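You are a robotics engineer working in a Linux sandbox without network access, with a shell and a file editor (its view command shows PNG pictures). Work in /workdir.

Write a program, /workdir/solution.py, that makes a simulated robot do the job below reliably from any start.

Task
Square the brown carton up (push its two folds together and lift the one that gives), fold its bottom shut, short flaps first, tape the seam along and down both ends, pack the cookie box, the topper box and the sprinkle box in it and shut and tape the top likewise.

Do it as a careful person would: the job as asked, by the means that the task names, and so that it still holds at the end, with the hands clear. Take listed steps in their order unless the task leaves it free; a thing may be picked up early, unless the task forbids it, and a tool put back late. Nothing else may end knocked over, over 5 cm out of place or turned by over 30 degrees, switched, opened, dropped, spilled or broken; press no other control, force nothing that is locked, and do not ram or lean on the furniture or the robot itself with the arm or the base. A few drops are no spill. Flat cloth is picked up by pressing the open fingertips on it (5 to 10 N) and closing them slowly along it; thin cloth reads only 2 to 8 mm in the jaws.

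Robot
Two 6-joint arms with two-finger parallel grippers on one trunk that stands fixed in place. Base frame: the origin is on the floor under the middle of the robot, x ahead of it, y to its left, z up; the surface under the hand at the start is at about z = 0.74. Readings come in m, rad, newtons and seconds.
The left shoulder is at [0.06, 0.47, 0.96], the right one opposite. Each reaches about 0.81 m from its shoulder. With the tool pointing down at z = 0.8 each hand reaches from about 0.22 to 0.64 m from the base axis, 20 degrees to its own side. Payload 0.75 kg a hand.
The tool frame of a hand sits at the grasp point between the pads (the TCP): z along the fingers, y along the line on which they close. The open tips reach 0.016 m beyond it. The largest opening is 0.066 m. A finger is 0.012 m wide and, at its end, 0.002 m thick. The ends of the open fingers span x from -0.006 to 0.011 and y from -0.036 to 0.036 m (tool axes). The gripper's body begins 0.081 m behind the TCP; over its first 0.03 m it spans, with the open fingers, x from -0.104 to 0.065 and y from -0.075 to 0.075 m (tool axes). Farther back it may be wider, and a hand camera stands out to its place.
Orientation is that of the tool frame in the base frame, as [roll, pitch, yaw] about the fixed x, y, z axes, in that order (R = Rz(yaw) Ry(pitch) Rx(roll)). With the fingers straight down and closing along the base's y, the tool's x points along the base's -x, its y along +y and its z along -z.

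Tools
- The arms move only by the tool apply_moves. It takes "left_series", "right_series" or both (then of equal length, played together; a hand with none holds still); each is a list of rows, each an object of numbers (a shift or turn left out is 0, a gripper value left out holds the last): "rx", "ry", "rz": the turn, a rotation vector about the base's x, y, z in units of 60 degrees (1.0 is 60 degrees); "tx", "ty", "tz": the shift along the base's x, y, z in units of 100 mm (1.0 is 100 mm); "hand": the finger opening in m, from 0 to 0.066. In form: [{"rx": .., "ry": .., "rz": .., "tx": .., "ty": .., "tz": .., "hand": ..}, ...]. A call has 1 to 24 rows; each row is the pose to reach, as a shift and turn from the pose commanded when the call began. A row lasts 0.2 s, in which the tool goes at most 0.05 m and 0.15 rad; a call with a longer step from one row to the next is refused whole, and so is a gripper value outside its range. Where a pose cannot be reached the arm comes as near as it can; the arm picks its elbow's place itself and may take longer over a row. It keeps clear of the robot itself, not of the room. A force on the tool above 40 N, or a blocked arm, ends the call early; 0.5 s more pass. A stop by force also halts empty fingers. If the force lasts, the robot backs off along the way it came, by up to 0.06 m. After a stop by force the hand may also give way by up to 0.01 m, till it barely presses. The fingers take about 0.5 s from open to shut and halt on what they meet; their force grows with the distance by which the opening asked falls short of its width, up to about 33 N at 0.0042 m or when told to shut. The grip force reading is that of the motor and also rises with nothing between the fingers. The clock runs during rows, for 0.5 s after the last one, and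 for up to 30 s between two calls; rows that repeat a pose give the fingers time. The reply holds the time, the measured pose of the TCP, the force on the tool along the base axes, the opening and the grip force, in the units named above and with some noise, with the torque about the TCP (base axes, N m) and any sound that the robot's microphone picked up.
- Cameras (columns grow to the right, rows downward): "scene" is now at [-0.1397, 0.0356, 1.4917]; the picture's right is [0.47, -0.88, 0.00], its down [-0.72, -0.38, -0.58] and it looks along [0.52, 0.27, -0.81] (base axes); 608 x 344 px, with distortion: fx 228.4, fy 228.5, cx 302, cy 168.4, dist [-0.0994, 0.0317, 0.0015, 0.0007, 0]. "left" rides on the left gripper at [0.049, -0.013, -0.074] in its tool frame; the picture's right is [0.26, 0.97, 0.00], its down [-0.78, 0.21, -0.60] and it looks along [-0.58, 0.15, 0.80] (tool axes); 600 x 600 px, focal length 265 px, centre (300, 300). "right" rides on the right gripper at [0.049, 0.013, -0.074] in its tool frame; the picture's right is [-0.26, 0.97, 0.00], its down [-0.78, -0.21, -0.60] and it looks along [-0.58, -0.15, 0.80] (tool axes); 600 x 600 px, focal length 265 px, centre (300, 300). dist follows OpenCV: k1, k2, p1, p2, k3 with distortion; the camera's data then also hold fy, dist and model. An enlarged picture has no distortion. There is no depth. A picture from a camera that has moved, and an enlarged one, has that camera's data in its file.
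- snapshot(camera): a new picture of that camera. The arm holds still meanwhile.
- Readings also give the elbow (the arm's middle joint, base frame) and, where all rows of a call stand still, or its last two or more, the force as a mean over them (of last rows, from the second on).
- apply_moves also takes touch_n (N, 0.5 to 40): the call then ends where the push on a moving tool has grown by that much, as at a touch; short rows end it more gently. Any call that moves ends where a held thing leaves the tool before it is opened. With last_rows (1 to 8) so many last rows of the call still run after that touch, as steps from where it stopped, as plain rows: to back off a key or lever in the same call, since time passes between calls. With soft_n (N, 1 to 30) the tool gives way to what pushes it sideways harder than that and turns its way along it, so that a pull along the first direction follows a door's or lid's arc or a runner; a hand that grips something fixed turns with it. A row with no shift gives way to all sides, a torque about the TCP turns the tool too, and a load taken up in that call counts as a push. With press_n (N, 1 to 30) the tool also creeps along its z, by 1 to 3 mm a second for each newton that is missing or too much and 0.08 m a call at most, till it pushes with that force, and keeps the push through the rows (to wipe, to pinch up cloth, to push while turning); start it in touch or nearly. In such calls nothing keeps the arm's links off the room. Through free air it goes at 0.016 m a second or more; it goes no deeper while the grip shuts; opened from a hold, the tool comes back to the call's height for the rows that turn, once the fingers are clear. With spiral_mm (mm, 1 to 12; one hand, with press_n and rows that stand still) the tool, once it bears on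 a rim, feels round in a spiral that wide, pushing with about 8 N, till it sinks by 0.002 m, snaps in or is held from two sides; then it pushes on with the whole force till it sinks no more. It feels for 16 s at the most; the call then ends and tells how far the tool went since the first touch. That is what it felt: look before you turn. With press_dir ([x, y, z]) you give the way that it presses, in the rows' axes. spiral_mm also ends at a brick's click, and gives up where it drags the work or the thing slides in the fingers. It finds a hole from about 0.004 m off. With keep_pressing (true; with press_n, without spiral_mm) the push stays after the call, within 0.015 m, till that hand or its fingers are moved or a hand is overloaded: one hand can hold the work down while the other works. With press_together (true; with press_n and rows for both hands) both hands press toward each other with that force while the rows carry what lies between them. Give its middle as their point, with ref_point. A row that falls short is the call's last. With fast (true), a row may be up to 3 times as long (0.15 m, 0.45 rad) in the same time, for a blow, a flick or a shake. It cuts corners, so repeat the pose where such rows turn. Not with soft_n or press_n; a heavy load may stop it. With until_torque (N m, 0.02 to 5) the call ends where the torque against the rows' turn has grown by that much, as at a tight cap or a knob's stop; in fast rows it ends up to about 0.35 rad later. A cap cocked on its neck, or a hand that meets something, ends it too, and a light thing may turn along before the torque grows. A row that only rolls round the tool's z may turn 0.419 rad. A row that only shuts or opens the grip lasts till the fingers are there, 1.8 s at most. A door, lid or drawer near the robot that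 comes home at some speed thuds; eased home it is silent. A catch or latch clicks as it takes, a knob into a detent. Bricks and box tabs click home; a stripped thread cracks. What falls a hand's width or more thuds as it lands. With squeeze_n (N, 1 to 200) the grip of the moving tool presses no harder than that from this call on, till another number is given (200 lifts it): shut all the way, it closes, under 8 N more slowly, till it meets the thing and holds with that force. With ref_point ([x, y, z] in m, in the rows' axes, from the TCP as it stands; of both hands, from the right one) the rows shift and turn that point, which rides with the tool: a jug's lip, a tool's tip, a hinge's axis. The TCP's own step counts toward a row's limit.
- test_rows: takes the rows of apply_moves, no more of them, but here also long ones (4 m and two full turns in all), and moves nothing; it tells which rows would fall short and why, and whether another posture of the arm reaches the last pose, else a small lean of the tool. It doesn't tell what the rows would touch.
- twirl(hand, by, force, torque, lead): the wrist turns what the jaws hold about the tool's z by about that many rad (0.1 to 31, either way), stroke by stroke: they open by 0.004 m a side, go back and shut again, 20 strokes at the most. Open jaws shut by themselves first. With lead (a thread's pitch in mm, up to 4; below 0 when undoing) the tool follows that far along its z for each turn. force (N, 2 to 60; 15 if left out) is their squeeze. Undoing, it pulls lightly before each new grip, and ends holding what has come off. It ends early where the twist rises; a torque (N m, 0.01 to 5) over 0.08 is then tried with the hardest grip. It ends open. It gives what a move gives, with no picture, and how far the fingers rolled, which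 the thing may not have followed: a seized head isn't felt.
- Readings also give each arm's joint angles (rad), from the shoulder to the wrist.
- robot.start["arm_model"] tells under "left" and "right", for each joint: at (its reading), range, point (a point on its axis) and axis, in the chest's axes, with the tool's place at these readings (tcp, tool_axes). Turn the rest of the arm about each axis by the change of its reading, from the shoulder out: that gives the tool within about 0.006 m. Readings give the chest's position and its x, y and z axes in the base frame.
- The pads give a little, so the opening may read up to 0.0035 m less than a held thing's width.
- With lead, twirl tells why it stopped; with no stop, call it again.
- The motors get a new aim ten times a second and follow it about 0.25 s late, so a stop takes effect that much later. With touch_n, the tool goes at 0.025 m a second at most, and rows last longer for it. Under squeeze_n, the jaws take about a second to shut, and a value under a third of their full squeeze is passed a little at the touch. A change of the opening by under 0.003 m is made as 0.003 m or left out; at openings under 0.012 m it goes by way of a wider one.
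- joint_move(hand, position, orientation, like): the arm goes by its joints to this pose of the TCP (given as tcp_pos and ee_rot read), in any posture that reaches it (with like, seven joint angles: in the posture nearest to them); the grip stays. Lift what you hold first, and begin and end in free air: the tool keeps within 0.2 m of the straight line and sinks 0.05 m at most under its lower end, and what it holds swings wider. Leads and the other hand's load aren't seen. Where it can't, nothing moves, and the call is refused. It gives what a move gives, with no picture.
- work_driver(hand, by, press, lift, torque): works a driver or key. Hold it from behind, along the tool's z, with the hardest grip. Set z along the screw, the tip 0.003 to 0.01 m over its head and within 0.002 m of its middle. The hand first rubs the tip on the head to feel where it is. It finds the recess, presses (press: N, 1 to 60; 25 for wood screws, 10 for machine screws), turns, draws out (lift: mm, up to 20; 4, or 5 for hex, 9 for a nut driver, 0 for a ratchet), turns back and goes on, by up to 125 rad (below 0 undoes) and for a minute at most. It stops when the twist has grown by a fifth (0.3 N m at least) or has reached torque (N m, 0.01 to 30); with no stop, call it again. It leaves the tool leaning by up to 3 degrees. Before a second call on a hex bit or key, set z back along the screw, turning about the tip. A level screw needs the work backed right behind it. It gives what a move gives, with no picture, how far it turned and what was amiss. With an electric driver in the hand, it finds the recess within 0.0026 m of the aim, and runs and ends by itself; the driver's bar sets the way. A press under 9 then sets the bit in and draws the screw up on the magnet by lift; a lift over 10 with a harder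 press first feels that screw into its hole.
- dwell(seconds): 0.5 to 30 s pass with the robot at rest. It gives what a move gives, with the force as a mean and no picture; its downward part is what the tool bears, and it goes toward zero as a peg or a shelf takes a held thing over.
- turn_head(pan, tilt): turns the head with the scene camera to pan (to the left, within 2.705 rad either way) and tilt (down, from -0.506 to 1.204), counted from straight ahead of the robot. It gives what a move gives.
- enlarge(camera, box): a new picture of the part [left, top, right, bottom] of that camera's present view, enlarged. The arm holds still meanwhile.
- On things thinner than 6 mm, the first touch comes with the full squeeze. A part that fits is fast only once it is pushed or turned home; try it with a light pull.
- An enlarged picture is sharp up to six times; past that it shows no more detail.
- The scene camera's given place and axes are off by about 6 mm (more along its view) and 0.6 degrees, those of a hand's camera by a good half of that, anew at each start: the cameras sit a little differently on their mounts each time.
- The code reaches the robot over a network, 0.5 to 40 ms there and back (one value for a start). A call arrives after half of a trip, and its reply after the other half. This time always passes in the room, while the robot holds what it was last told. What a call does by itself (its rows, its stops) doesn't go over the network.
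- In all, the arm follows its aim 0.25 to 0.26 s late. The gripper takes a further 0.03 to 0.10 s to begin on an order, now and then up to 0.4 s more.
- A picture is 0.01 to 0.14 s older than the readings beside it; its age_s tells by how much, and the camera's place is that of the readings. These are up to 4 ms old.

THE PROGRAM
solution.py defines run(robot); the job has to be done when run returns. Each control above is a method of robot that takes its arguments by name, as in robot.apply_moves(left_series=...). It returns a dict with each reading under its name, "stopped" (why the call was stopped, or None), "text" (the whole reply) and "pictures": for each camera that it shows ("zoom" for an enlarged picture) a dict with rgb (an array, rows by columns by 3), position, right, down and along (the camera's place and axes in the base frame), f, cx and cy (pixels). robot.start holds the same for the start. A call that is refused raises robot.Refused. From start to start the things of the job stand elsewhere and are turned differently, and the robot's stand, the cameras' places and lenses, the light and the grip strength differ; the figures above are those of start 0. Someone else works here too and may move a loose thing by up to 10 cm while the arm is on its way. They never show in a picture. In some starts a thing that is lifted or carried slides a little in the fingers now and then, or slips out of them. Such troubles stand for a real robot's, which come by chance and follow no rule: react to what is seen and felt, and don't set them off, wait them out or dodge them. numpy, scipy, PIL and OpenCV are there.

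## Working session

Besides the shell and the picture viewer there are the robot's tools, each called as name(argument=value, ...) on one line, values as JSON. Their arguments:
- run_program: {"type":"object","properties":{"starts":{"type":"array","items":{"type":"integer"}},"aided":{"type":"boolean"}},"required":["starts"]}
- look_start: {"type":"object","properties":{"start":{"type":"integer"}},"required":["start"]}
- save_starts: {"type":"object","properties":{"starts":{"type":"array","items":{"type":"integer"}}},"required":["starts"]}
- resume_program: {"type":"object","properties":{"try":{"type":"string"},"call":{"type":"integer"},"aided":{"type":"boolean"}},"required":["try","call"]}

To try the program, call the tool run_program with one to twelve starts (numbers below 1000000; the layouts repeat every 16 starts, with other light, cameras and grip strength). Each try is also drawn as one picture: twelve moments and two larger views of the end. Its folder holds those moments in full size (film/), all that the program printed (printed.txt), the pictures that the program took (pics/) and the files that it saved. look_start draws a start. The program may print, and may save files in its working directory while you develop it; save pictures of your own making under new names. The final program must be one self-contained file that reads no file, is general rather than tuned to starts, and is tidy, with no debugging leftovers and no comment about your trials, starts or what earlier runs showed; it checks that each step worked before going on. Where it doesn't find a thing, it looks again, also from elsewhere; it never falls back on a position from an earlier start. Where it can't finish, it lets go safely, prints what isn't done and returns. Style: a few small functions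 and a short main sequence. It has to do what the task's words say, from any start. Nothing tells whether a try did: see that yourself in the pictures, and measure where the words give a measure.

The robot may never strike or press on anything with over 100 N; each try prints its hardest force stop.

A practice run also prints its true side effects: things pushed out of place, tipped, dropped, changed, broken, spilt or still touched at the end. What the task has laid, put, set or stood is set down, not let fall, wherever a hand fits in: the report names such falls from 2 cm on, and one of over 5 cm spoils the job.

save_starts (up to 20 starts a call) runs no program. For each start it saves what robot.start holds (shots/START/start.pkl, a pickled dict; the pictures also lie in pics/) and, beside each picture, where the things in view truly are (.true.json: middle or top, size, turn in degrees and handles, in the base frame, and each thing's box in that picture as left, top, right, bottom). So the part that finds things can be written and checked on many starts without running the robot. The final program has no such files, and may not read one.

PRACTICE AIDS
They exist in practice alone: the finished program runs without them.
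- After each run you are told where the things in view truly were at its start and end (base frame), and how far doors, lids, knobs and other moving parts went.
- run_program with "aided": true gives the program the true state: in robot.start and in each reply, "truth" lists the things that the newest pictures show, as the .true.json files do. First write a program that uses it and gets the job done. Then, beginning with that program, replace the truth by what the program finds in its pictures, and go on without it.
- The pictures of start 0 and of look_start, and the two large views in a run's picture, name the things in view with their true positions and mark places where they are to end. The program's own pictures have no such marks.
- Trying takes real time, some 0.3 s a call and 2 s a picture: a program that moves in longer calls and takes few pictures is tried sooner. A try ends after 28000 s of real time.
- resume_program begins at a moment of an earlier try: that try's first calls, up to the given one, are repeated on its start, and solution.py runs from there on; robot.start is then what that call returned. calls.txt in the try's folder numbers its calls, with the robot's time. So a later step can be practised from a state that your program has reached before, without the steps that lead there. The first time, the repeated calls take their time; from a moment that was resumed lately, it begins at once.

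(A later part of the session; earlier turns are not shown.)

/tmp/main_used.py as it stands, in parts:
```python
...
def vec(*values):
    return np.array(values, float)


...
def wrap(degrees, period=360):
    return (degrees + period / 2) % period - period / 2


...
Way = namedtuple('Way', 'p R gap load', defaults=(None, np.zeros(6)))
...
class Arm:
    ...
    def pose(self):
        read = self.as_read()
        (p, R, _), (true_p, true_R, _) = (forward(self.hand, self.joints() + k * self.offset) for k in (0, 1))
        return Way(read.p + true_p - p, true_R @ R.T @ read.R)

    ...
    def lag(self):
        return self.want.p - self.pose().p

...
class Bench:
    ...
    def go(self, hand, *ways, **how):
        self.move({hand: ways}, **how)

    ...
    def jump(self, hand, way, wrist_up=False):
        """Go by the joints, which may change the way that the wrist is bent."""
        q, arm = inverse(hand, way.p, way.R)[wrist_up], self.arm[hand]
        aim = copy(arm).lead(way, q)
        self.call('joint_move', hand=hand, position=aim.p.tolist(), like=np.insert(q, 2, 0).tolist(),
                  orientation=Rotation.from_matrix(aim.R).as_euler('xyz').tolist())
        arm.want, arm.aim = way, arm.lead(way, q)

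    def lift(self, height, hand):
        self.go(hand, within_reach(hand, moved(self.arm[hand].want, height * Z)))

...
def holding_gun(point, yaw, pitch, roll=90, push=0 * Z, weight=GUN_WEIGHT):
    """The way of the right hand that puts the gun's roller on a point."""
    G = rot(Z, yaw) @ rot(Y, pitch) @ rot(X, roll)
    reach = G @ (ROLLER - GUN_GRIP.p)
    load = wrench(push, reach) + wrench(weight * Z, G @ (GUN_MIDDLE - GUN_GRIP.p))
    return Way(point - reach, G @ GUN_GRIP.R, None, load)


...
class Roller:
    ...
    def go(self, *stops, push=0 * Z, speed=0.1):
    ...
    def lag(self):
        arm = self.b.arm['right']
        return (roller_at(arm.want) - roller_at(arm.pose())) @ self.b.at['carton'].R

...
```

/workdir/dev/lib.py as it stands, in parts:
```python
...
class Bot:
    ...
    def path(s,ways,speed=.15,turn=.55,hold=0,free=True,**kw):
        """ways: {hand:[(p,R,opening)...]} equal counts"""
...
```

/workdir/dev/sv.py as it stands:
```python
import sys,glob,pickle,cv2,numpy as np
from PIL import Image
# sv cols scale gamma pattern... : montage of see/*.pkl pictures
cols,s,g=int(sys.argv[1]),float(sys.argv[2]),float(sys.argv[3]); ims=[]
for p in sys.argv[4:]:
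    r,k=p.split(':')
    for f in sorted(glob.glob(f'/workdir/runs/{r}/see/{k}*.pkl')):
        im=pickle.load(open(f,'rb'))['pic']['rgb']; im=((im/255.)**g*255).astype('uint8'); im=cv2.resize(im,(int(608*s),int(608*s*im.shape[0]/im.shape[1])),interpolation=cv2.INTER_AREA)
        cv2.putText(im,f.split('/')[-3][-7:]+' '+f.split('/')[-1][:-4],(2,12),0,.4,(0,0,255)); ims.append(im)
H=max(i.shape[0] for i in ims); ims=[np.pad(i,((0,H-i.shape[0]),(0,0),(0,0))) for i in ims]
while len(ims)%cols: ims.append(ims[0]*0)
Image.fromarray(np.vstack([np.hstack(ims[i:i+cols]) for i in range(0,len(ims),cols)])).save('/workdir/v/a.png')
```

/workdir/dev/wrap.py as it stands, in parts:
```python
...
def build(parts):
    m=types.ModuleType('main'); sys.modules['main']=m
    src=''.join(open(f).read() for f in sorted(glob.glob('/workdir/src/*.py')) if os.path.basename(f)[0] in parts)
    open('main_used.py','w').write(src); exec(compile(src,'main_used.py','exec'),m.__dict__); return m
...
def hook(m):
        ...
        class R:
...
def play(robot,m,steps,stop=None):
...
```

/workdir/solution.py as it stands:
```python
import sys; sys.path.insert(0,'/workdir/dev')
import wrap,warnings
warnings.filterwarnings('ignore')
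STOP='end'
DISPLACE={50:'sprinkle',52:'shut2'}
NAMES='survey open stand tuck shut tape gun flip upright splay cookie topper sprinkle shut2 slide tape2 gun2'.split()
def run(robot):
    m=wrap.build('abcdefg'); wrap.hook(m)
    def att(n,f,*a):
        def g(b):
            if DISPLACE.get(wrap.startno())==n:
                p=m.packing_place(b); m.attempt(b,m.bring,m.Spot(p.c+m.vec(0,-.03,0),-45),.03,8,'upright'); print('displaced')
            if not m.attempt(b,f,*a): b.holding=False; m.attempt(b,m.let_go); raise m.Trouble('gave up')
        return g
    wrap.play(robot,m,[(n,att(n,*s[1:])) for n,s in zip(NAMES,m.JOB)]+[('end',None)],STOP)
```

```bash
cd /workdir; grep -h "leant\|struck\|rammed\|bump" runs/071*/log.txt | sed 's/^ *!! [0-9]* None//' | cut -c1-110 | sort | uniq -c; grep -c "leant" runs/071*/log.txt; sed -n 180,204p runs/071_start39/log.txt | cut -c1-160
```

```text
      2  {'the right forearm leant on something, up to 10 N': ''}
      3  {'the right forearm leant on something, up to 13 N': ''}
      1  {'the right forearm leant on something, up to 14 N': '', 'heard': 'rip, snap, rip'}
      1  {'the right forearm leant on something, up to 14 N': ''}
      1  {'the right forearm leant on something, up to 15 N': ''}
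      1  {'the right forearm leant on something, up to 21 N': ''}
      1  {'the right forearm leant on something, up to 22 N': ''}
      5  {'the right forearm leant on something, up to 5 N': ''}
      3  {'the right forearm leant on something, up to 6 N': ''}
      1  {'the right forearm leant on something, up to 9 N': '', 'heard': 'snap, rip'}
      2  {'the right forearm leant on something, up to 9 N': ''}
      1  {'the right wrist leant on something, up to 13 N': ''}
      1  {'the right wrist leant on something, up to 15 N': ''}
      1  {'the right wrist leant on something, up to 5 N': ''}
      4  {'the right wrist leant on something, up to 6 N': ''}
runs/071_start13/log.txt:0
runs/071_start24/log.txt:4
runs/071_start29/log.txt:0
runs/071_start39/log.txt:8
runs/071_start42/log.txt:0
runs/071_start44/log.txt:1
runs/071_start47/log.txt:0
runs/071_start50/log.txt:0
runs/071_start51/log.txt:11
runs/071_start52/log.txt:2
runs/071_start53/log.txt:2
runs/071_start54/log.txt:0
[299 555s] top shut: Bb90 Bt90 Bw90 fb90 ft90 lb90 lt91 lw90 rb90 rt90 rw90 c=[509 -52 790] y-48 t0 l[1 -1 0]w60 
== tape2 call 299 t=555 rt=1849
 see[300] carton top shut [503 -46] -49 skew-0 fl-0,-0 q0.86 err[-6 6]-1.0
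[300 555s] top shut: Bb90 Bt90 Bw90 fb90 ft90 lb90 lt91 lw90 rb90 rt90 rw90 c=[509 -52 790] y-48 t0 l[1 -1 0]w60 
 see[302] gun [542 -261]22 q0.94 err[1 11]-1.3
 see[306] gun [541 -262]22 q0.95 err[0 11]-1.3
[308 571s] gun gripped: Bb90 Bt90 Bw90 fb90 ft90 lt91 lw90 rb90 rt90 rw90 c=[509 -52 790] y-48 t0 l[2 -1 0]w60 r[2 0 -1]w21 
[309 574s] reared: Bb90 Bt90 Bw90 fb90 ft90 lt91 lw90 rb90 rt90 rw90 c=[509 -52 790] y-48 t0 l[2 -1 0]w60 r[-1 2 1]w20 
 see[316] roller err[-13 -14] -4 -7 q0.73
[316] sighted [85 62 -35] true[86 -54 61] cant[0 1] lag[-4 -4 -3] sh[0 0 13]-45 Tq0.22 w20.5 c[9 -10 0]1 g[-46 -15 -11] 
[322] bear [125 2 -52] true[126 11 6] cant[1 1] lag[3 -2 -6] sh[10 25 13]+0 Tq-0.97 w20.8 c[9 -10 0]1 g[-50 -14 -12] 
[323] bear [125 30 -52] true[126 8 24] cant[1 2] lag[1 1 3] sh[7 25 13]-2 Tq-0.95 w20.8 c[9 -10 0]1 rip g[-50 -13 -12] 
  !! 324 None {'heard': 'rip, snap'}
[324] far top [119 102 -49] true[81 13 102] cant[4 2] lag[38 0 -3] sh[6 25 13]+1 Tq-0.21 w20.8 c[9 -11 0]1 rip, snap g[-48 -15 -11] 
 see[330] roller err[-8 -8] -1 -6 q0.70
[330] sighted [85 62 0] true[90 12 62] cant[-1 3] lag[2 0 -3] sh[6 25 17]+0 Tq0.22 w20.5 c[10 -9 0]0 g[-35 -16 -8] 
[332] bear [85 62 0] true[79 2 62] cant[-1 4] lag[0 3 1] sh[-7 20 17]+0 Tq0.44 w20.5 c[10 -9 0]1 g[-36 -16 -7] 
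[333] far edge [119 62 0] true[115 5 60] cant[0 5] lag[-2 -2 1] sh[-7 20 16]+3 Tq0.06 w20.5 c[10 -9 0]0 rip g[-36 -16 -7] 
[335] bear [90 62 0] true[83 6 61] cant[0 5] lag[2 -1 0] sh[-7 20 16]+3 Tq0.49 w20.5 c[10 -9 0]1 rip g[-36 -16 -7] 
[336] bear [60 62 0] true[63 0 62] cant[-1 5] lag[-8 2 0] sh[-7 20 16]-1 Tq0.19 w20.5 c[10 -9 0]0 rip g[-36 -17 -7] 
[337] bear [30 62 0] true[33 3 62] cant[-1 5] lag[-9 2 -1] sh[-7 20 16]+2 Tq0.20 w20.5 c[10 -9 0]0 rip g[-35 -18 -6] 
[338] bear [-3 62 0] true[3 3 62] cant[-1 5] lag[-10 3 0] sh[-7 20 17]+2 Tq0.18 w20.5 c[10 -9 0]0 rip g[-35 -18 -6] 
[340] bear [-30 62 8] true[-27 9 62] cant[-1 5] lag[-4 -1 -1] sh[-7 20 17]+3 Tq0.10 w20.5 c[10 -9 0]0 rip g[-32 -18 -4] 
[341] bear [-60 62 8] true[-57 6 62] cant[-1 5] lag[-1 -2 -1] sh[-7 20 18]-1 Tq0.12 w20.5 c[10 -9 0]0 rip g[-31 -18 -3] 
[342] bear [-90 62 8] true[-88 5 62] cant[-1 5] lag[-2 -2 0] sh[-7 20 18]-2 Tq0.11 w20.5 c[10 -9 0]0 rip g[-31 -18 -2] 
```

```bash
cd /workdir; for s in 24 39 44 51 52 53; do echo "== $s"; grep -h -A1 "leant" runs/071_start$s/log.txt | grep -v '^--' | sed "s/None {'the right//; s/leant on something, up to//" | cut -c1-135; done; tail -5 runs/071_start51/printed.txt; ls runs/071_start51
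```

```text
== 24
  !! 394  forearm  14 N': '', 'heard': 'rip, snap, rip'}
[394] bear [-125 4 86] true[-123 -16 -3] cant[-2 0] lag[-1 1 -5] sh[-6 -15 0]+1 Tq0.33 w23.1 c[4 -3 0]-0 rip, snap g[-40 -4 -2] 
  !! 395  forearm  13 N': ''}
[396] cut [-137 10 32] true[-151 -14 -7] cant[1 0] lag[5 4 4] sh[-5 -15 0]+1 Tq0.53 w23.0 c[4 -3 0]-0 g[-42 -7 -5] 
  !! 436  forearm  15 N': ''}
[436] bear [-125 4 86] true[-124 -8 13] cant[-3 -1] lag[-1 -3 -16] sh[0 -6 0]+1 Tq0.38 w22.8 c[4 -3 0]0 g[-46 -3 0] 
  !! 437  forearm  14 N': ''}
[438] cut [-137 10 32] true[-141 -15 3] cant[1 3] lag[-1 2 2] sh[1 -6 0]-3 Tq0.44 w22.8 c[4 -3 0]0 g[-49 -7 -2] 
== 39
  !! 357  forearm  6 N': ''}
[357] bear [-125 30 86] true[-126 11 18] cant[2 1] lag[-1 0 2] sh[-24 24 0]-2 Tq0.82 w19.8 c[6 -10 0]-0 rip g[-20 8 -2] 
  !! 358  forearm  5 N': ''}
[358] bear [-125 4 86] true[-126 13 3] cant[0 0] lag[-1 -5 -10] sh[-23 24 0]+0 Tq0.47 w20.0 c[6 -10 0]-0 rip g[-20 7 -2] 
  !! 359  forearm  9 N': '', 'heard': 'snap, rip'}
  !! 360 None {'right hand out of reach, approached as far as the arm can': 'row 1 (row 1: the arm would meet the other arm; short by 0
  !! 392  forearm  5 N': ''}
  !! 393  forearm  5 N': ''}
[394] bear [-125 30 86] true[-126 8 26] cant[-2 0] lag[-1 -2 -6] sh[-20 16 0]+0 Tq0.49 w20.8 c[7 -11 0]0 g[-22 9 1] 
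  !! 398  forearm  5 N': ''}
[398] bear [-125 30 86] true[-126 4 23] cant[-2 0] lag[0 2 -3] sh[-19 16 0]-2 Tq0.69 w20.8 c[7 -11 0]0 rip g[-22 8 1] 
  !! 399  forearm  9 N': ''}
[399] bear [-125 4 86] true[-126 13 9] cant[-2 -1] lag[0 -4 -16] sh[-19 16 0]+2 Tq0.53 w20.8 c[7 -11 0]0 g[-21 7 0] 
  !! 400  forearm  10 N': ''}
[401] cut [-137 10 32] true[-144 -2 -13] cant[2 5] lag[2 5 6] sh[-19 16 0]-4 Tq0.59 w20.8 c[7 -11 0]0 g[-24 -13 -2] 
== 44
  !! 344  forearm  6 N': ''}
[345] cut [-137 10 32] true[-139 -10 4] cant[5 3] lag[0 1 5] sh[-7 3 0]-6 Tq0.45 w22.0 c[0 -8 0]-1 g[-46 -11 -9] 
== 51
  !! 346  wrist  15 N': ''}
  !! 347  wrist  13 N': ''}
  !! 348  wrist  6 N': ''}
  !! 349  wrist  6 N': ''}
  !! 350  wrist  6 N': ''}
  !! 351  forearm  5 N': ''}
[352] bear [-125 30 86] true[-126 0 29] cant[0 0] lag[0 2 -1] sh[-11 0 0]+0 Tq0.54 w21.8 c[6 -8 0]-0 rip g[-34 7 0] 
  !! 353  forearm  6 N': ''}
[354] near edge [-125 43 86] true[-126 -2 30] cant[0 0] lag[-1 5 9] sh[-11 0 0]+2 Tq0.61 w21.8 c[6 -8 0]-0 g[-34 6 0] 
  !! 355  wrist  5 N': ''}
  !! 356  wrist  6 N': ''}
[356] bear [-125 30 86] true[-126 1 26] cant[0 0] lag[-2 3 -1] sh[-11 0 0]+2 Tq0.41 w21.8 c[7 -9 0]-0 rip g[-33 6 0] 
  !! 357  forearm  22 N': ''}
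[357] bear [-125 4 86] true[-127 9 19] cant[-1 -2] lag[1 -4 -21] sh[-10 0 0]+3 Tq0.26 w21.8 c[7 -9 0]-0 g[-32 5 1] 
  !! 358  forearm  21 N': ''}
[359] cut [-137 10 32] true[-148 -9 -8] cant[3 2] lag[6 9 9] sh[-11 0 0]-4 Tq0.57 w21.8 c[7 -9 0]-0 g[-37 -8 -3] 
== 52
  !! 410  forearm  9 N': ''}
[410] bear [-125 4 86] true[-126 4 20] cant[2 -1] lag[0 -6 -16] sh[-3 1 0]-1 Tq0.27 w21.9 c[3 -1 0]0 rip g[-48 -3 -7] 
  !! 411  forearm  10 N': ''}
[412] cut [-137 10 32] true[-140 -5 8] cant[4 1] lag[0 0 2] sh[-3 1 0]-6 Tq0.49 w21.9 c[3 -1 0]0 g[-52 -4 -6] 
== 53
  !! 352  forearm  13 N': ''}
[352] bear [-125 4 86] true[-125 -4 18] cant[-2 -1] lag[-1 -4 -17] sh[0 -4 0]+1 Tq0.37 w22.1 c[-6 -7 0]-0 g[-53 -1 -8] 
  !! 353  forearm  13 N': ''}
[354] cut [-137 10 32] true[-145 -11 5] cant[2 2] lag[5 3 4] sh[1 -4 0]-4 Tq0.54 w22.3 c[-6 -7 0]-0 g[-55 -1 -10] 
stop before end call 374 rt 2392
calls.txt
film
film.png
log.txt
main_used.py
pics
printed.txt
see
solution.py
st
```

```bash
cd /workdir; cat > dev/sol_probe.py <<'E'
import sys; sys.path.insert(0,'/workdir/dev')
import wrap,warnings,numpy as np
warnings.filterwarnings('ignore')
def run(robot):
    m=wrap.build('abcdefg'); wrap.hook(m)
    def probe(b):
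        a=b.arm['right']; first=True
        def way(x,y,z,yaw=-42):
            w=m.holding_gun(m.vec(0,0,0),yaw,4,weight=0); return m.Way(m.vec(x,y,z)+m.WRIST*w.R[:,2],w.R,0.02)
        for x,y in ((.21,.02),(.19,.02),(.17,.02),(.15,.02),(.13,.02),(.11,.02),(.15,.06),(.13,.06),(.17,-.03),(.15,-.03)):
            try:
                if first: b.jump('right',way(x,y,.95),wrist_up=True); first=False
                b.go('right',way(x,y,.93),way(x,y,.895),speed=.1)
                for z in np.arange(.887,.80,-.008):
                    b.go('right',way(x,y,z),speed=.05,touching=True)
                    k=[k for k in a.reading if 'leant' in k]; p=a.pose()
                    if k or a.lag()[2]<-.008: break
                print('P',x,y,'%.3f'%z,np.round((p.p-m.WRIST*p.R[:,2])*1000).astype(int),np.round(a.lag()*1000).astype(int),k and k[0][10:17]+k[0][-5:],np.round(a.q,2))
                b.go('right',way(x,y,.93))
            except (m.Trouble,robot.Refused) as e: print('P',x,y,'T',str(e)[:80]); b.lift(.05,'right')
    wrap.play(robot,m,[('survey',m.survey),('probe',probe),('end',None)],'end')
E
cp dev/sol_probe.py solution.py; sed -n 140,160p dev/wrap.py
```

```text
        save(name); G.tag=name
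        if name==stop: print('stop before',name,'call',G.n); break
        print(f'== {name} call {G.n} t={G.last["clock"]:.0f} rt={time.time()-G.t0:.0f}')
        try: f(b)
        except Exception as e:
            print('FAILED',name,repr(e)[:200],[f'{x.name}:{x.lineno}' for x in traceback.extract_tb(e.__traceback__)][1:5]); note(m,b,'fail')
            try: G.tag='fail'; m.scene_view(b,m.vec(.4,.03,.82),.22)
            except Exception: pass
            break
    sys.stdout=out; L=open('log.txt').read().splitlines(); print('\n'.join([l[:110] for l in L if l.startswith(('FAIL','stop b','Trouble','Not done'))][-6:]),'rt',int(time.time()-G.t0))
    return b
```

run_program(starts=[51,24,39], aided=true)

```text
start 51: the program ran to its end; ended at 95 s after 95 calls; force stops 0; side effects: none; picture: runs/072_start51/film.png
truly, at the start (base frame, m): brown carton middle [0.387, 0.044, 0.742], turned -95.0 degrees; cookie box middle [0.31, 0.327, 0.759], turned -99.0 degrees; brown carton inside top [0.345, 0.048, 0.818], turned -95.0 degrees; topper box middle [0.507, 0.229, 0.757], turned 64.0 degrees; sprinkle box middle [0.57, -0.108, 0.758], turned 128.0 degrees; brown carton back bottom flap middle [0.288, -0.098, 0.751], turned to 0.0 degrees (shut 90.0, open 0.0); brown carton front bottom flap middle [0.301, 0.052, 0.742], turned to 0.0 degrees (shut 90.0, open 0.0); brown carton left bottom flap middle [0.308, 0.086, 0.748], turned to 0.0 degrees (shut 90.0, open 0.0); brown carton back wall middle [0.374, -0.105, 0.751], turned to 178.0 degrees (shut 90.0, open 0.0); brown carton left wall middle [0.39, 0.079, 0.748], turned to 2.0 degrees (shut 90.0, open 0.0); brown carton back top flap middle [0.46, -0.113, 0.751], turned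 to 0.0 degrees (shut 90.0, open 0.0); brown carton left top flap middle [0.473, 0.072, 0.748], turned to 0.0 degrees (shut 90.0, open 0.0); brown carton front top flap middle [0.473, 0.037, 0.742], turned to 0.0 degrees (shut 90.0, open 0.0); red tape gun middle [0.42, -0.284, 0.769], turned -1.0 degrees; carton leaflet middle [0.74, 0.124, 0.873], turned -91.0 degrees
truly, at the end (base frame, m): cookie box middle [0.31, 0.327, 0.759], turned -99.0 degrees; brown carton inside top [0.346, 0.049, 0.819], turned -95.0 degrees; topper box middle [0.507, 0.229, 0.757], turned 64.0 degrees; sprinkle box middle [0.57, -0.108, 0.758], turned 128.0 degrees; brown carton left bottom flap middle [0.309, 0.088, 0.748], turned to 0.4 degrees (shut 90.0, open 0.0); brown carton front bottom flap middle [0.302, 0.053, 0.742], turned to -0.0 degrees (shut 90.0, open 0.0); brown carton left wall middle [0.391, 0.081, 0.748], turned to 2.0 degrees (shut 90.0, open 0.0); brown carton left top flap middle [0.473, 0.074, 0.748], turned to 0.0 degrees (shut 90.0, open 0.0); brown carton back bottom flap middle [0.289, -0.096, 0.751], turned to 0.0 degrees (shut 90.0, open 0.0); brown carton front top flap middle [0.474, 0.038, 0.742], turned to 0.0 degrees (shut 90.0, open 0.0); brown carton back wall middle [0.375, -0.104, 0.751], turned to 178.0 degrees (shut 90.0, open 0.0); brown carton back top flap middle [0.461, -0.111, 0.751], turned to 0.0 degrees (shut 90.0, open 0.0)
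truly, parts that move: brown carton back bottom flap turns from 90 (shut) to 0 (open) degrees: 0 at the start, 0 to 0 on the way, 0 at the end; brown carton front bottom flap turns from 90 (shut) to 0 (open) degrees: 0 at the start, 0 to 0 on the way, -0 at the end; brown carton left bottom flap turns from 90 (shut) to 0 (open) degrees: 0 at the start, 0 to 0.4 on the way, 0.4 at the end; brown carton back wall turns from 90 (shut) to 0 (open) degrees: 178 at the start, 178 to 178 on the way, 178 at the end; brown carton left wall turns from 90 (shut) to 0 (open) degrees: 2 at the start, 2 to 2 on the way, 2 at the end; brown carton back top flap turns from 90 (shut) to 0 (open) degrees: 0 at the start, 0 to 0 on the way, 0 at the end; brown carton left top flap turns from 90 (shut) to 0 (open) degrees: 0 at the start, 0 to 0 on the way, 0 at the end; brown carton front top flap turns from 90 (shut) to 0 (open) degrees: 0 at the start, 0 to 0 on the way, 0 at the end
stop before end call 95 rt 199

start 24: the program ran to its end; ended at 94 s after 97 calls; force stops 0; side effects: none; picture: runs/072_start24/film.png
truly, at the start (base frame, m): cookie box middle [0.437, 0.342, 0.759], turned 0.0 degrees; brown carton inside top [0.381, 0.14, 0.818], turned -90.0 degrees; topper box middle [0.613, 0.227, 0.757], turned -118.0 degrees; sprinkle box middle [0.621, -0.114, 0.758], turned -77.0 degrees; brown carton back bottom flap middle [0.337, -0.01, 0.751], turned to 0.0 degrees (shut 90.0, open 0.0); brown carton back wall middle [0.423, -0.01, 0.751], turned to 178.0 degrees (shut 90.0, open 0.0); brown carton back top flap middle [0.509, -0.01, 0.751], turned to 0.0 degrees (shut 90.0, open 0.0); brown carton front bottom flap middle [0.337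, 0.14, 0.742], turned to 0.0 degrees (shut 90.0, open 0.0); brown carton left bottom flap middle [0.34, 0.175, 0.748], turned to 0.0 degrees (shut 90.0, open 0.0); brown carton left wall middle [0.423, 0.175, 0.748], turned to 2.0 degrees (shut 90.0, open 0.0); brown carton left top flap middle [0.505, 0.175, 0.748], turned to 0.0 degrees (shut 90.0, open 0.0); red tape gun middle [0.452, -0.321, 0.769], turned 10.0 degrees
truly, at the end (base frame, m): cookie box middle [0.437, 0.342, 0.759], turned 0.0 degrees; brown carton inside top [0.382, 0.142, 0.819], turned -90.0 degrees; topper box middle [0.613, 0.227, 0.757], turned -118.0 degrees; sprinkle box middle [0.621, -0.114, 0.758], turned -77.0 degrees; brown carton front bottom flap middle [0.338, 0.142, 0.742], turned to 0.0 degrees (shut 90.0, open 0.0); brown carton left bottom flap middle [0.342, 0.177, 0.748], turned to 0.4 degrees (shut 90.0, open 0.0); brown carton back bottom flap middle [0.338, -0.008, 0.751], turned to 0.6 degrees (shut 90.0, open 0.0); brown carton left wall middle [0.424, 0.177, 0.748], turned to 2.0 degrees (shut 90.0, open 0.0); brown carton back wall middle [0.424, -0.008, 0.751], turned to 178.0 degrees (shut 90.0, open 0.0); brown carton left top flap middle [0.507, 0.177, 0.748], turned to 0.0 degrees (shut 90.0, open 0.0); brown carton front top flap middle [0.51, 0.142, 0.742], turned to 0.0 degrees (shut 90.0, open 0.0); brown carton back top flap middle [0.51, -0.008, 0.751], turned to 0.0 degrees (shut 90.0, open 0.0)
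truly, parts that move: brown carton back bottom flap turns from 90 (shut) to 0 (open) degrees: 0 at the start, 0 to 0.6 on the way, 0.6 at the end; brown carton back wall turns from 90 (shut) to 0 (open) degrees: 178 at the start, 178 to 178 on the way, 178 at the end; brown carton back top flap turns from 90 (shut) to 0 (open) degrees: 0 at the start, 0 to 0 on the way, 0 at the end; brown carton front bottom flap turns from 90 (shut) to 0 (open) degrees: 0 at the start, 0 to 0 on the way, 0 at the end; brown carton left bottom flap turns from 90 (shut) to 0 (open) degrees: 0 at the start, 0 to 0.4 on the way, 0.4 at the end; brown carton left wall turns from 90 (shut) to 0 (open) degrees: 2 at the start, 2 to 2 on the way, 2 at the end; brown carton left top flap turns from 90 (shut) to 0 (open) degrees: 0 at the start, 0 to 0 on the way, 0 at the end; brown carton front top flap turns from 90 (shut) to 0 (open) degrees: 0 at the start, 0 to 0 on the way, 0 at the end
stop before end call 97 rt 184

start 39: the program ran to its end; ended at 99 s after 100 calls; force stops 0; side effects: none; picture: runs/072_start39/film.png
truly, at the start (base frame, m): brown carton middle [0.419, 0.026, 0.742], turned -107.0 degrees; cookie box middle [0.391, 0.32, 0.759], turned -148.0 degrees; brown carton inside top [0.379, 0.038, 0.818], turned -107.0 degrees; topper box middle [0.512, 0.263, 0.757], turned 104.0 degrees; sprinkle box middle [0.634, -0.058, 0.758], turned -57.0 degrees; brown carton back wall middle [0.375, -0.118, 0.751], turned to 178.0 degrees (shut 90.0, open 0.0); brown carton back bottom flap middle [0.293, -0.092, 0.751], turned to 0.0 degrees (shut 90.0, open 0.0); brown carton back top flap middle [0.458, -0.143, 0.751], turned to 0.0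 degrees (shut 90.0, open 0.0); brown carton front bottom flap middle [0.337, 0.051, 0.742], turned to 0.0 degrees (shut 90.0, open 0.0); brown carton left wall middle [0.43, 0.059, 0.748], turned to 2.0 degrees (shut 90.0, open 0.0); brown carton left bottom flap middle [0.351, 0.083, 0.748], turned to 0.0 degrees (shut 90.0, open 0.0); brown carton front top flap middle [0.502, 0.0, 0.742], turned to 0.0 degrees (shut 90.0, open 0.0); brown carton left top flap middle [0.508, 0.035, 0.748], turned to 0.0 degrees (shut 90.0, open 0.0); red tape gun middle [0.545, -0.271, 0.769], turned 27.0 degrees
truly, at the end (base frame, m): cookie box middle [0.391, 0.32, 0.759], turned -148.0 degrees; brown carton inside top [0.38, 0.04, 0.819], turned -107.0 degrees; topper box middle [0.512, 0.263, 0.757], turned 104.0 degrees; sprinkle box middle [0.634, -0.058, 0.758], turned -57.0 degrees; brown carton left bottom flap middle [0.352, 0.086, 0.748], turned to 0.0 degrees (shut 90.0, open 0.0); brown carton front bottom flap middle [0.338, 0.053, 0.742], turned to -0.0 degrees (shut 90.0, open 0.0); brown carton left wall middle [0.431, 0.061, 0.748], turned to 2.0 degrees (shut 90.0, open 0.0); brown carton back bottom flap middle [0.293, -0.09, 0.751], turned to 0.0 degrees (shut 90.0, open 0.0); brown carton left top flap middle [0.509, 0.037, 0.748], turned to 0.0 degrees (shut 90.0, open 0.0); brown carton back wall middle [0.376, -0.115, 0.751], turned to 178.0 degrees (shut 90.0, open 0.0); brown carton front top flap middle [0.503, 0.002, 0.742], turned to 0.0 degrees (shut 90.0, open 0.0); brown carton back top flap middle [0.458, -0.141, 0.751], turned to 0.0 degrees (shut 90.0, open 0.0)
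truly, parts that move: brown carton back wall turns from 90 (shut) to 0 (open) degrees: 178 at the start, 178 to 178 on the way, 178 at the end; brown carton back bottom flap turns from 90 (shut) to 0 (open) degrees: 0 at the start, 0 to 0 on the way, 0 at the end; brown carton back top flap turns from 90 (shut) to 0 (open) degrees: 0 at the start, 0 to 0 on the way, 0 at the end; brown carton front bottom flap turns from 90 (shut) to 0 (open) degrees: 0 at the start, -0.1 to 0 on the way, -0 at the end; brown carton left wall turns from 90 (shut) to 0 (open) degrees: 2 at the start, 2 to 2 on the way, 2 at the end; brown carton left bottom flap turns from 90 (shut) to 0 (open) degrees: 0 at the start, 0 to 0 on the way, 0 at the end; brown carton front top flap turns from 90 (shut) to 0 (open) degrees: 0 at the start, 0 to 0 on the way, 0 at the end; brown carton left top flap turns from 90 (shut) to 0 (open) degrees: 0 at the start, 0 to 0 on the way, 0 at the end
stop before end call 100 rt 188
```

```bash
cd /workdir; for s in 51 24 39; do echo == $s; grep -h "^P\|^FAIL\|out of reach" runs/072_start$s/log.txt | cut -c1-150; done; python dev/sv.py 2>&1 | head -3; python - <<'E'
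from PIL import Image
import glob
fs=sorted(glob.glob('/workdir/runs/072_start51/film/*.png')); print(fs)
E
```

```text
== 51
P 0.21 0.02 0.815 [210  25 824] [  1  -6 -16] [] [ 1.27  1.16  1.19  0.59 -0.87 -1.91]
P 0.19 0.02 0.839 [190  26 848] [  1  -6 -15] [] [ 1.31  1.08  1.27  0.63 -0.88 -1.94]
P 0.17 0.02 0.847 [174  23 857] [ -4  -3 -14] forearmo 9 N [ 1.35  1.05  1.31  0.67 -0.9  -1.96]
P 0.15 0.02 0.855 [148  22 864] [  4  -4 -13] forearm 10 N [ 1.39  1.01  1.34  0.72 -0.93 -1.98]
P 0.13 0.02 0.855 [131  22 864] [ -2  -2 -13] forearm 11 N [ 1.43  1.01  1.36  0.75 -0.95 -2.  ]
  !! 67 None {'right hand out of reach, approached as far as the arm can': "row 1 (row 1: the arm would meet the robot's body; short by 0.019 m and 0.
P 0.11 0.02 T a hand does not reach its place
P 0.15 0.06 0.863 [150  62 865] [ 1 -3 -5] forearmo 4 N [ 1.4   1.11  1.09  0.82 -0.82 -2.13]
P 0.13 0.06 0.855 [129  62 866] [  2  -3 -14] forearm 10 N [ 1.44  1.12  1.1   0.85 -0.86 -2.14]
P 0.17 -0.03 0.855 [172 -28 857] [-2 -2 -5] forearmo 5 N [ 1.33  0.91  1.59  0.58 -1.01 -1.84]
P 0.15 -0.03 0.855 [148 -26 861] [  4  -5 -11] forearm 10 N [ 1.37  0.91  1.61  0.63 -1.04 -1.85]
== 24
P 0.21 0.02 0.815 [210  24 823] [  0  -4 -14] [] [ 1.27  1.16  1.19  0.59 -0.87 -1.91]
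P 0.19 0.02 0.839 [189  24 847] [  1  -4 -12] [] [ 1.31  1.08  1.27  0.63 -0.88 -1.94]
P 0.17 0.02 0.847 [173  22 855] [ -2  -2 -12] forearmo 9 N [ 1.35  1.05  1.31  0.67 -0.9  -1.96]
P 0.15 0.02 0.855 [150  23 862] [ 1 -4 -9] forearmo 8 N [ 1.39  1.01  1.34  0.72 -0.93 -1.98]
P 0.13 0.02 0.855 [130  23 862] [  1  -3 -10] forearm 10 N [ 1.43  1.01  1.36  0.75 -0.95 -2.  ]
  !! 67 None {'right hand out of reach, approached as far as the arm can': "row 1 (row 1: the arm would meet the robot's body; short by 0.016 m and 0.
P 0.11 0.02 T a hand does not reach its place
P 0.15 0.06 0.855 [152  64 863] [ -3  -3 -12] forearmo 9 N [ 1.4   1.13  1.08  0.82 -0.83 -2.13]
P 0.13 0.06 0.855 [128  63 863] [  3  -4 -12] forearmo 9 N [ 1.44  1.12  1.1   0.85 -0.86 -2.14]
P 0.17 -0.03 0.847 [175 -27 853] [ -6  -2 -10] forearm 11 N [ 1.33  0.94  1.58  0.58 -1.02 -1.83]
P 0.15 -0.03 0.855 [148 -27 860] [ 3 -4 -7] forearmo 9 N [ 1.37  0.91  1.61  0.63 -1.04 -1.85]
== 39
P 0.21 0.02 0.807 [211  25 814] [ -1  -5 -15] [] [ 1.27  1.18  1.18  0.58 -0.87 -1.9 ]
  !! 44 None {'right hand out of reach, approached as far as the arm can': "row 1 (row 1: the arm would meet the robot's body; short by 0.009 m and 0.
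P 0.19 0.02 0.831 [191  23 840] [ -2  -3 -11] [] [ 1.31  1.1   1.26  0.63 -0.89 -1.93]
  !! 52 None {'right hand out of reach, approached as far as the arm can': "row 1 (row 1: the arm would meet the robot's body; short by 0.008 m and 0.
P 0.17 0.02 0.847 [169  21 855] [ 0  0 -9] [] [ 1.35  1.05  1.31  0.67 -0.9  -1.96]
P 0.15 0.02 0.855 [148  23 862] [  2  -3 -10] forearmo 8 N [ 1.39  1.01  1.34  0.72 -0.93 -1.98]
P 0.13 0.02 0.855 [131  21 862] [-1 -1 -9] forearmo 5 N [ 1.43  1.01  1.36  0.75 -0.95 -2.  ]
  !! 69 None {'right hand out of reach, approached as far as the arm can': "row 1 (row 1: the arm would meet the robot's body; short by 0.018 m and 0.
P 0.11 0.02 T a hand does not reach its place
P 0.15 0.06 0.855 [152  62 863] [ -3  -2 -11] forearmo 6 N [ 1.4   1.13  1.08  0.82 -0.83 -2.13]
P 0.13 0.06 0.855 [128  64 864] [  2  -4 -12] forearmo 6 N [ 1.44  1.12  1.1   0.85 -0.86 -2.14]
  !! 91 None {'right hand out of reach, approached as far as the arm can': "row 1 (row 1: the arm would meet the robot's body; short by 0.006 m and 0.
  !! 92 None {'right hand out of reach, approached as far as the arm can': "row 1 (row 1: the arm would meet the robot's body; short by 0.013 m and 0.
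P 0.17 -0.03 0.839 [174 -29 852] [ -5   0 -15] [] [ 1.33  0.96  1.57  0.58 -1.03 -1.82]
P 0.15 -0.03 0.855 [145 -28 860] [ 6 -3 -6] forearmo 8 N [ 1.37  0.91  1.61  0.63 -1.04 -1.85]
Traceback (most recent call last):
  File "/workdir/dev/sv.py", line 4, in <module>
    cols,s,g=int(sys.argv[1]),float(sys.argv[2]),float(sys.argv[3]); ims=[]
['/workdir/runs/072_start51/film/00_0s.png', '/workdir/runs/072_start51/film/01_8s.png', '/workdir/runs/072_start51/film/02_15s.png', '/workdir/runs/072_start51/film/03_27s.png', '/workdir/runs/072_start51/film/04_39s.png', '/workdir/runs/072_start51/film/05_44s.png', '/workdir/runs/072_start51/film/06_54s.png', '/workdir/runs/072_start51/film/07_60s.png', '/workdir/runs/072_start51/film/08_70s.png', '/workdir/runs/072_start51/film/09_82s.png', '/workdir/runs/072_start51/film/10_87s.png', '/workdir/runs/072_start51/film/11_95s.png']
```

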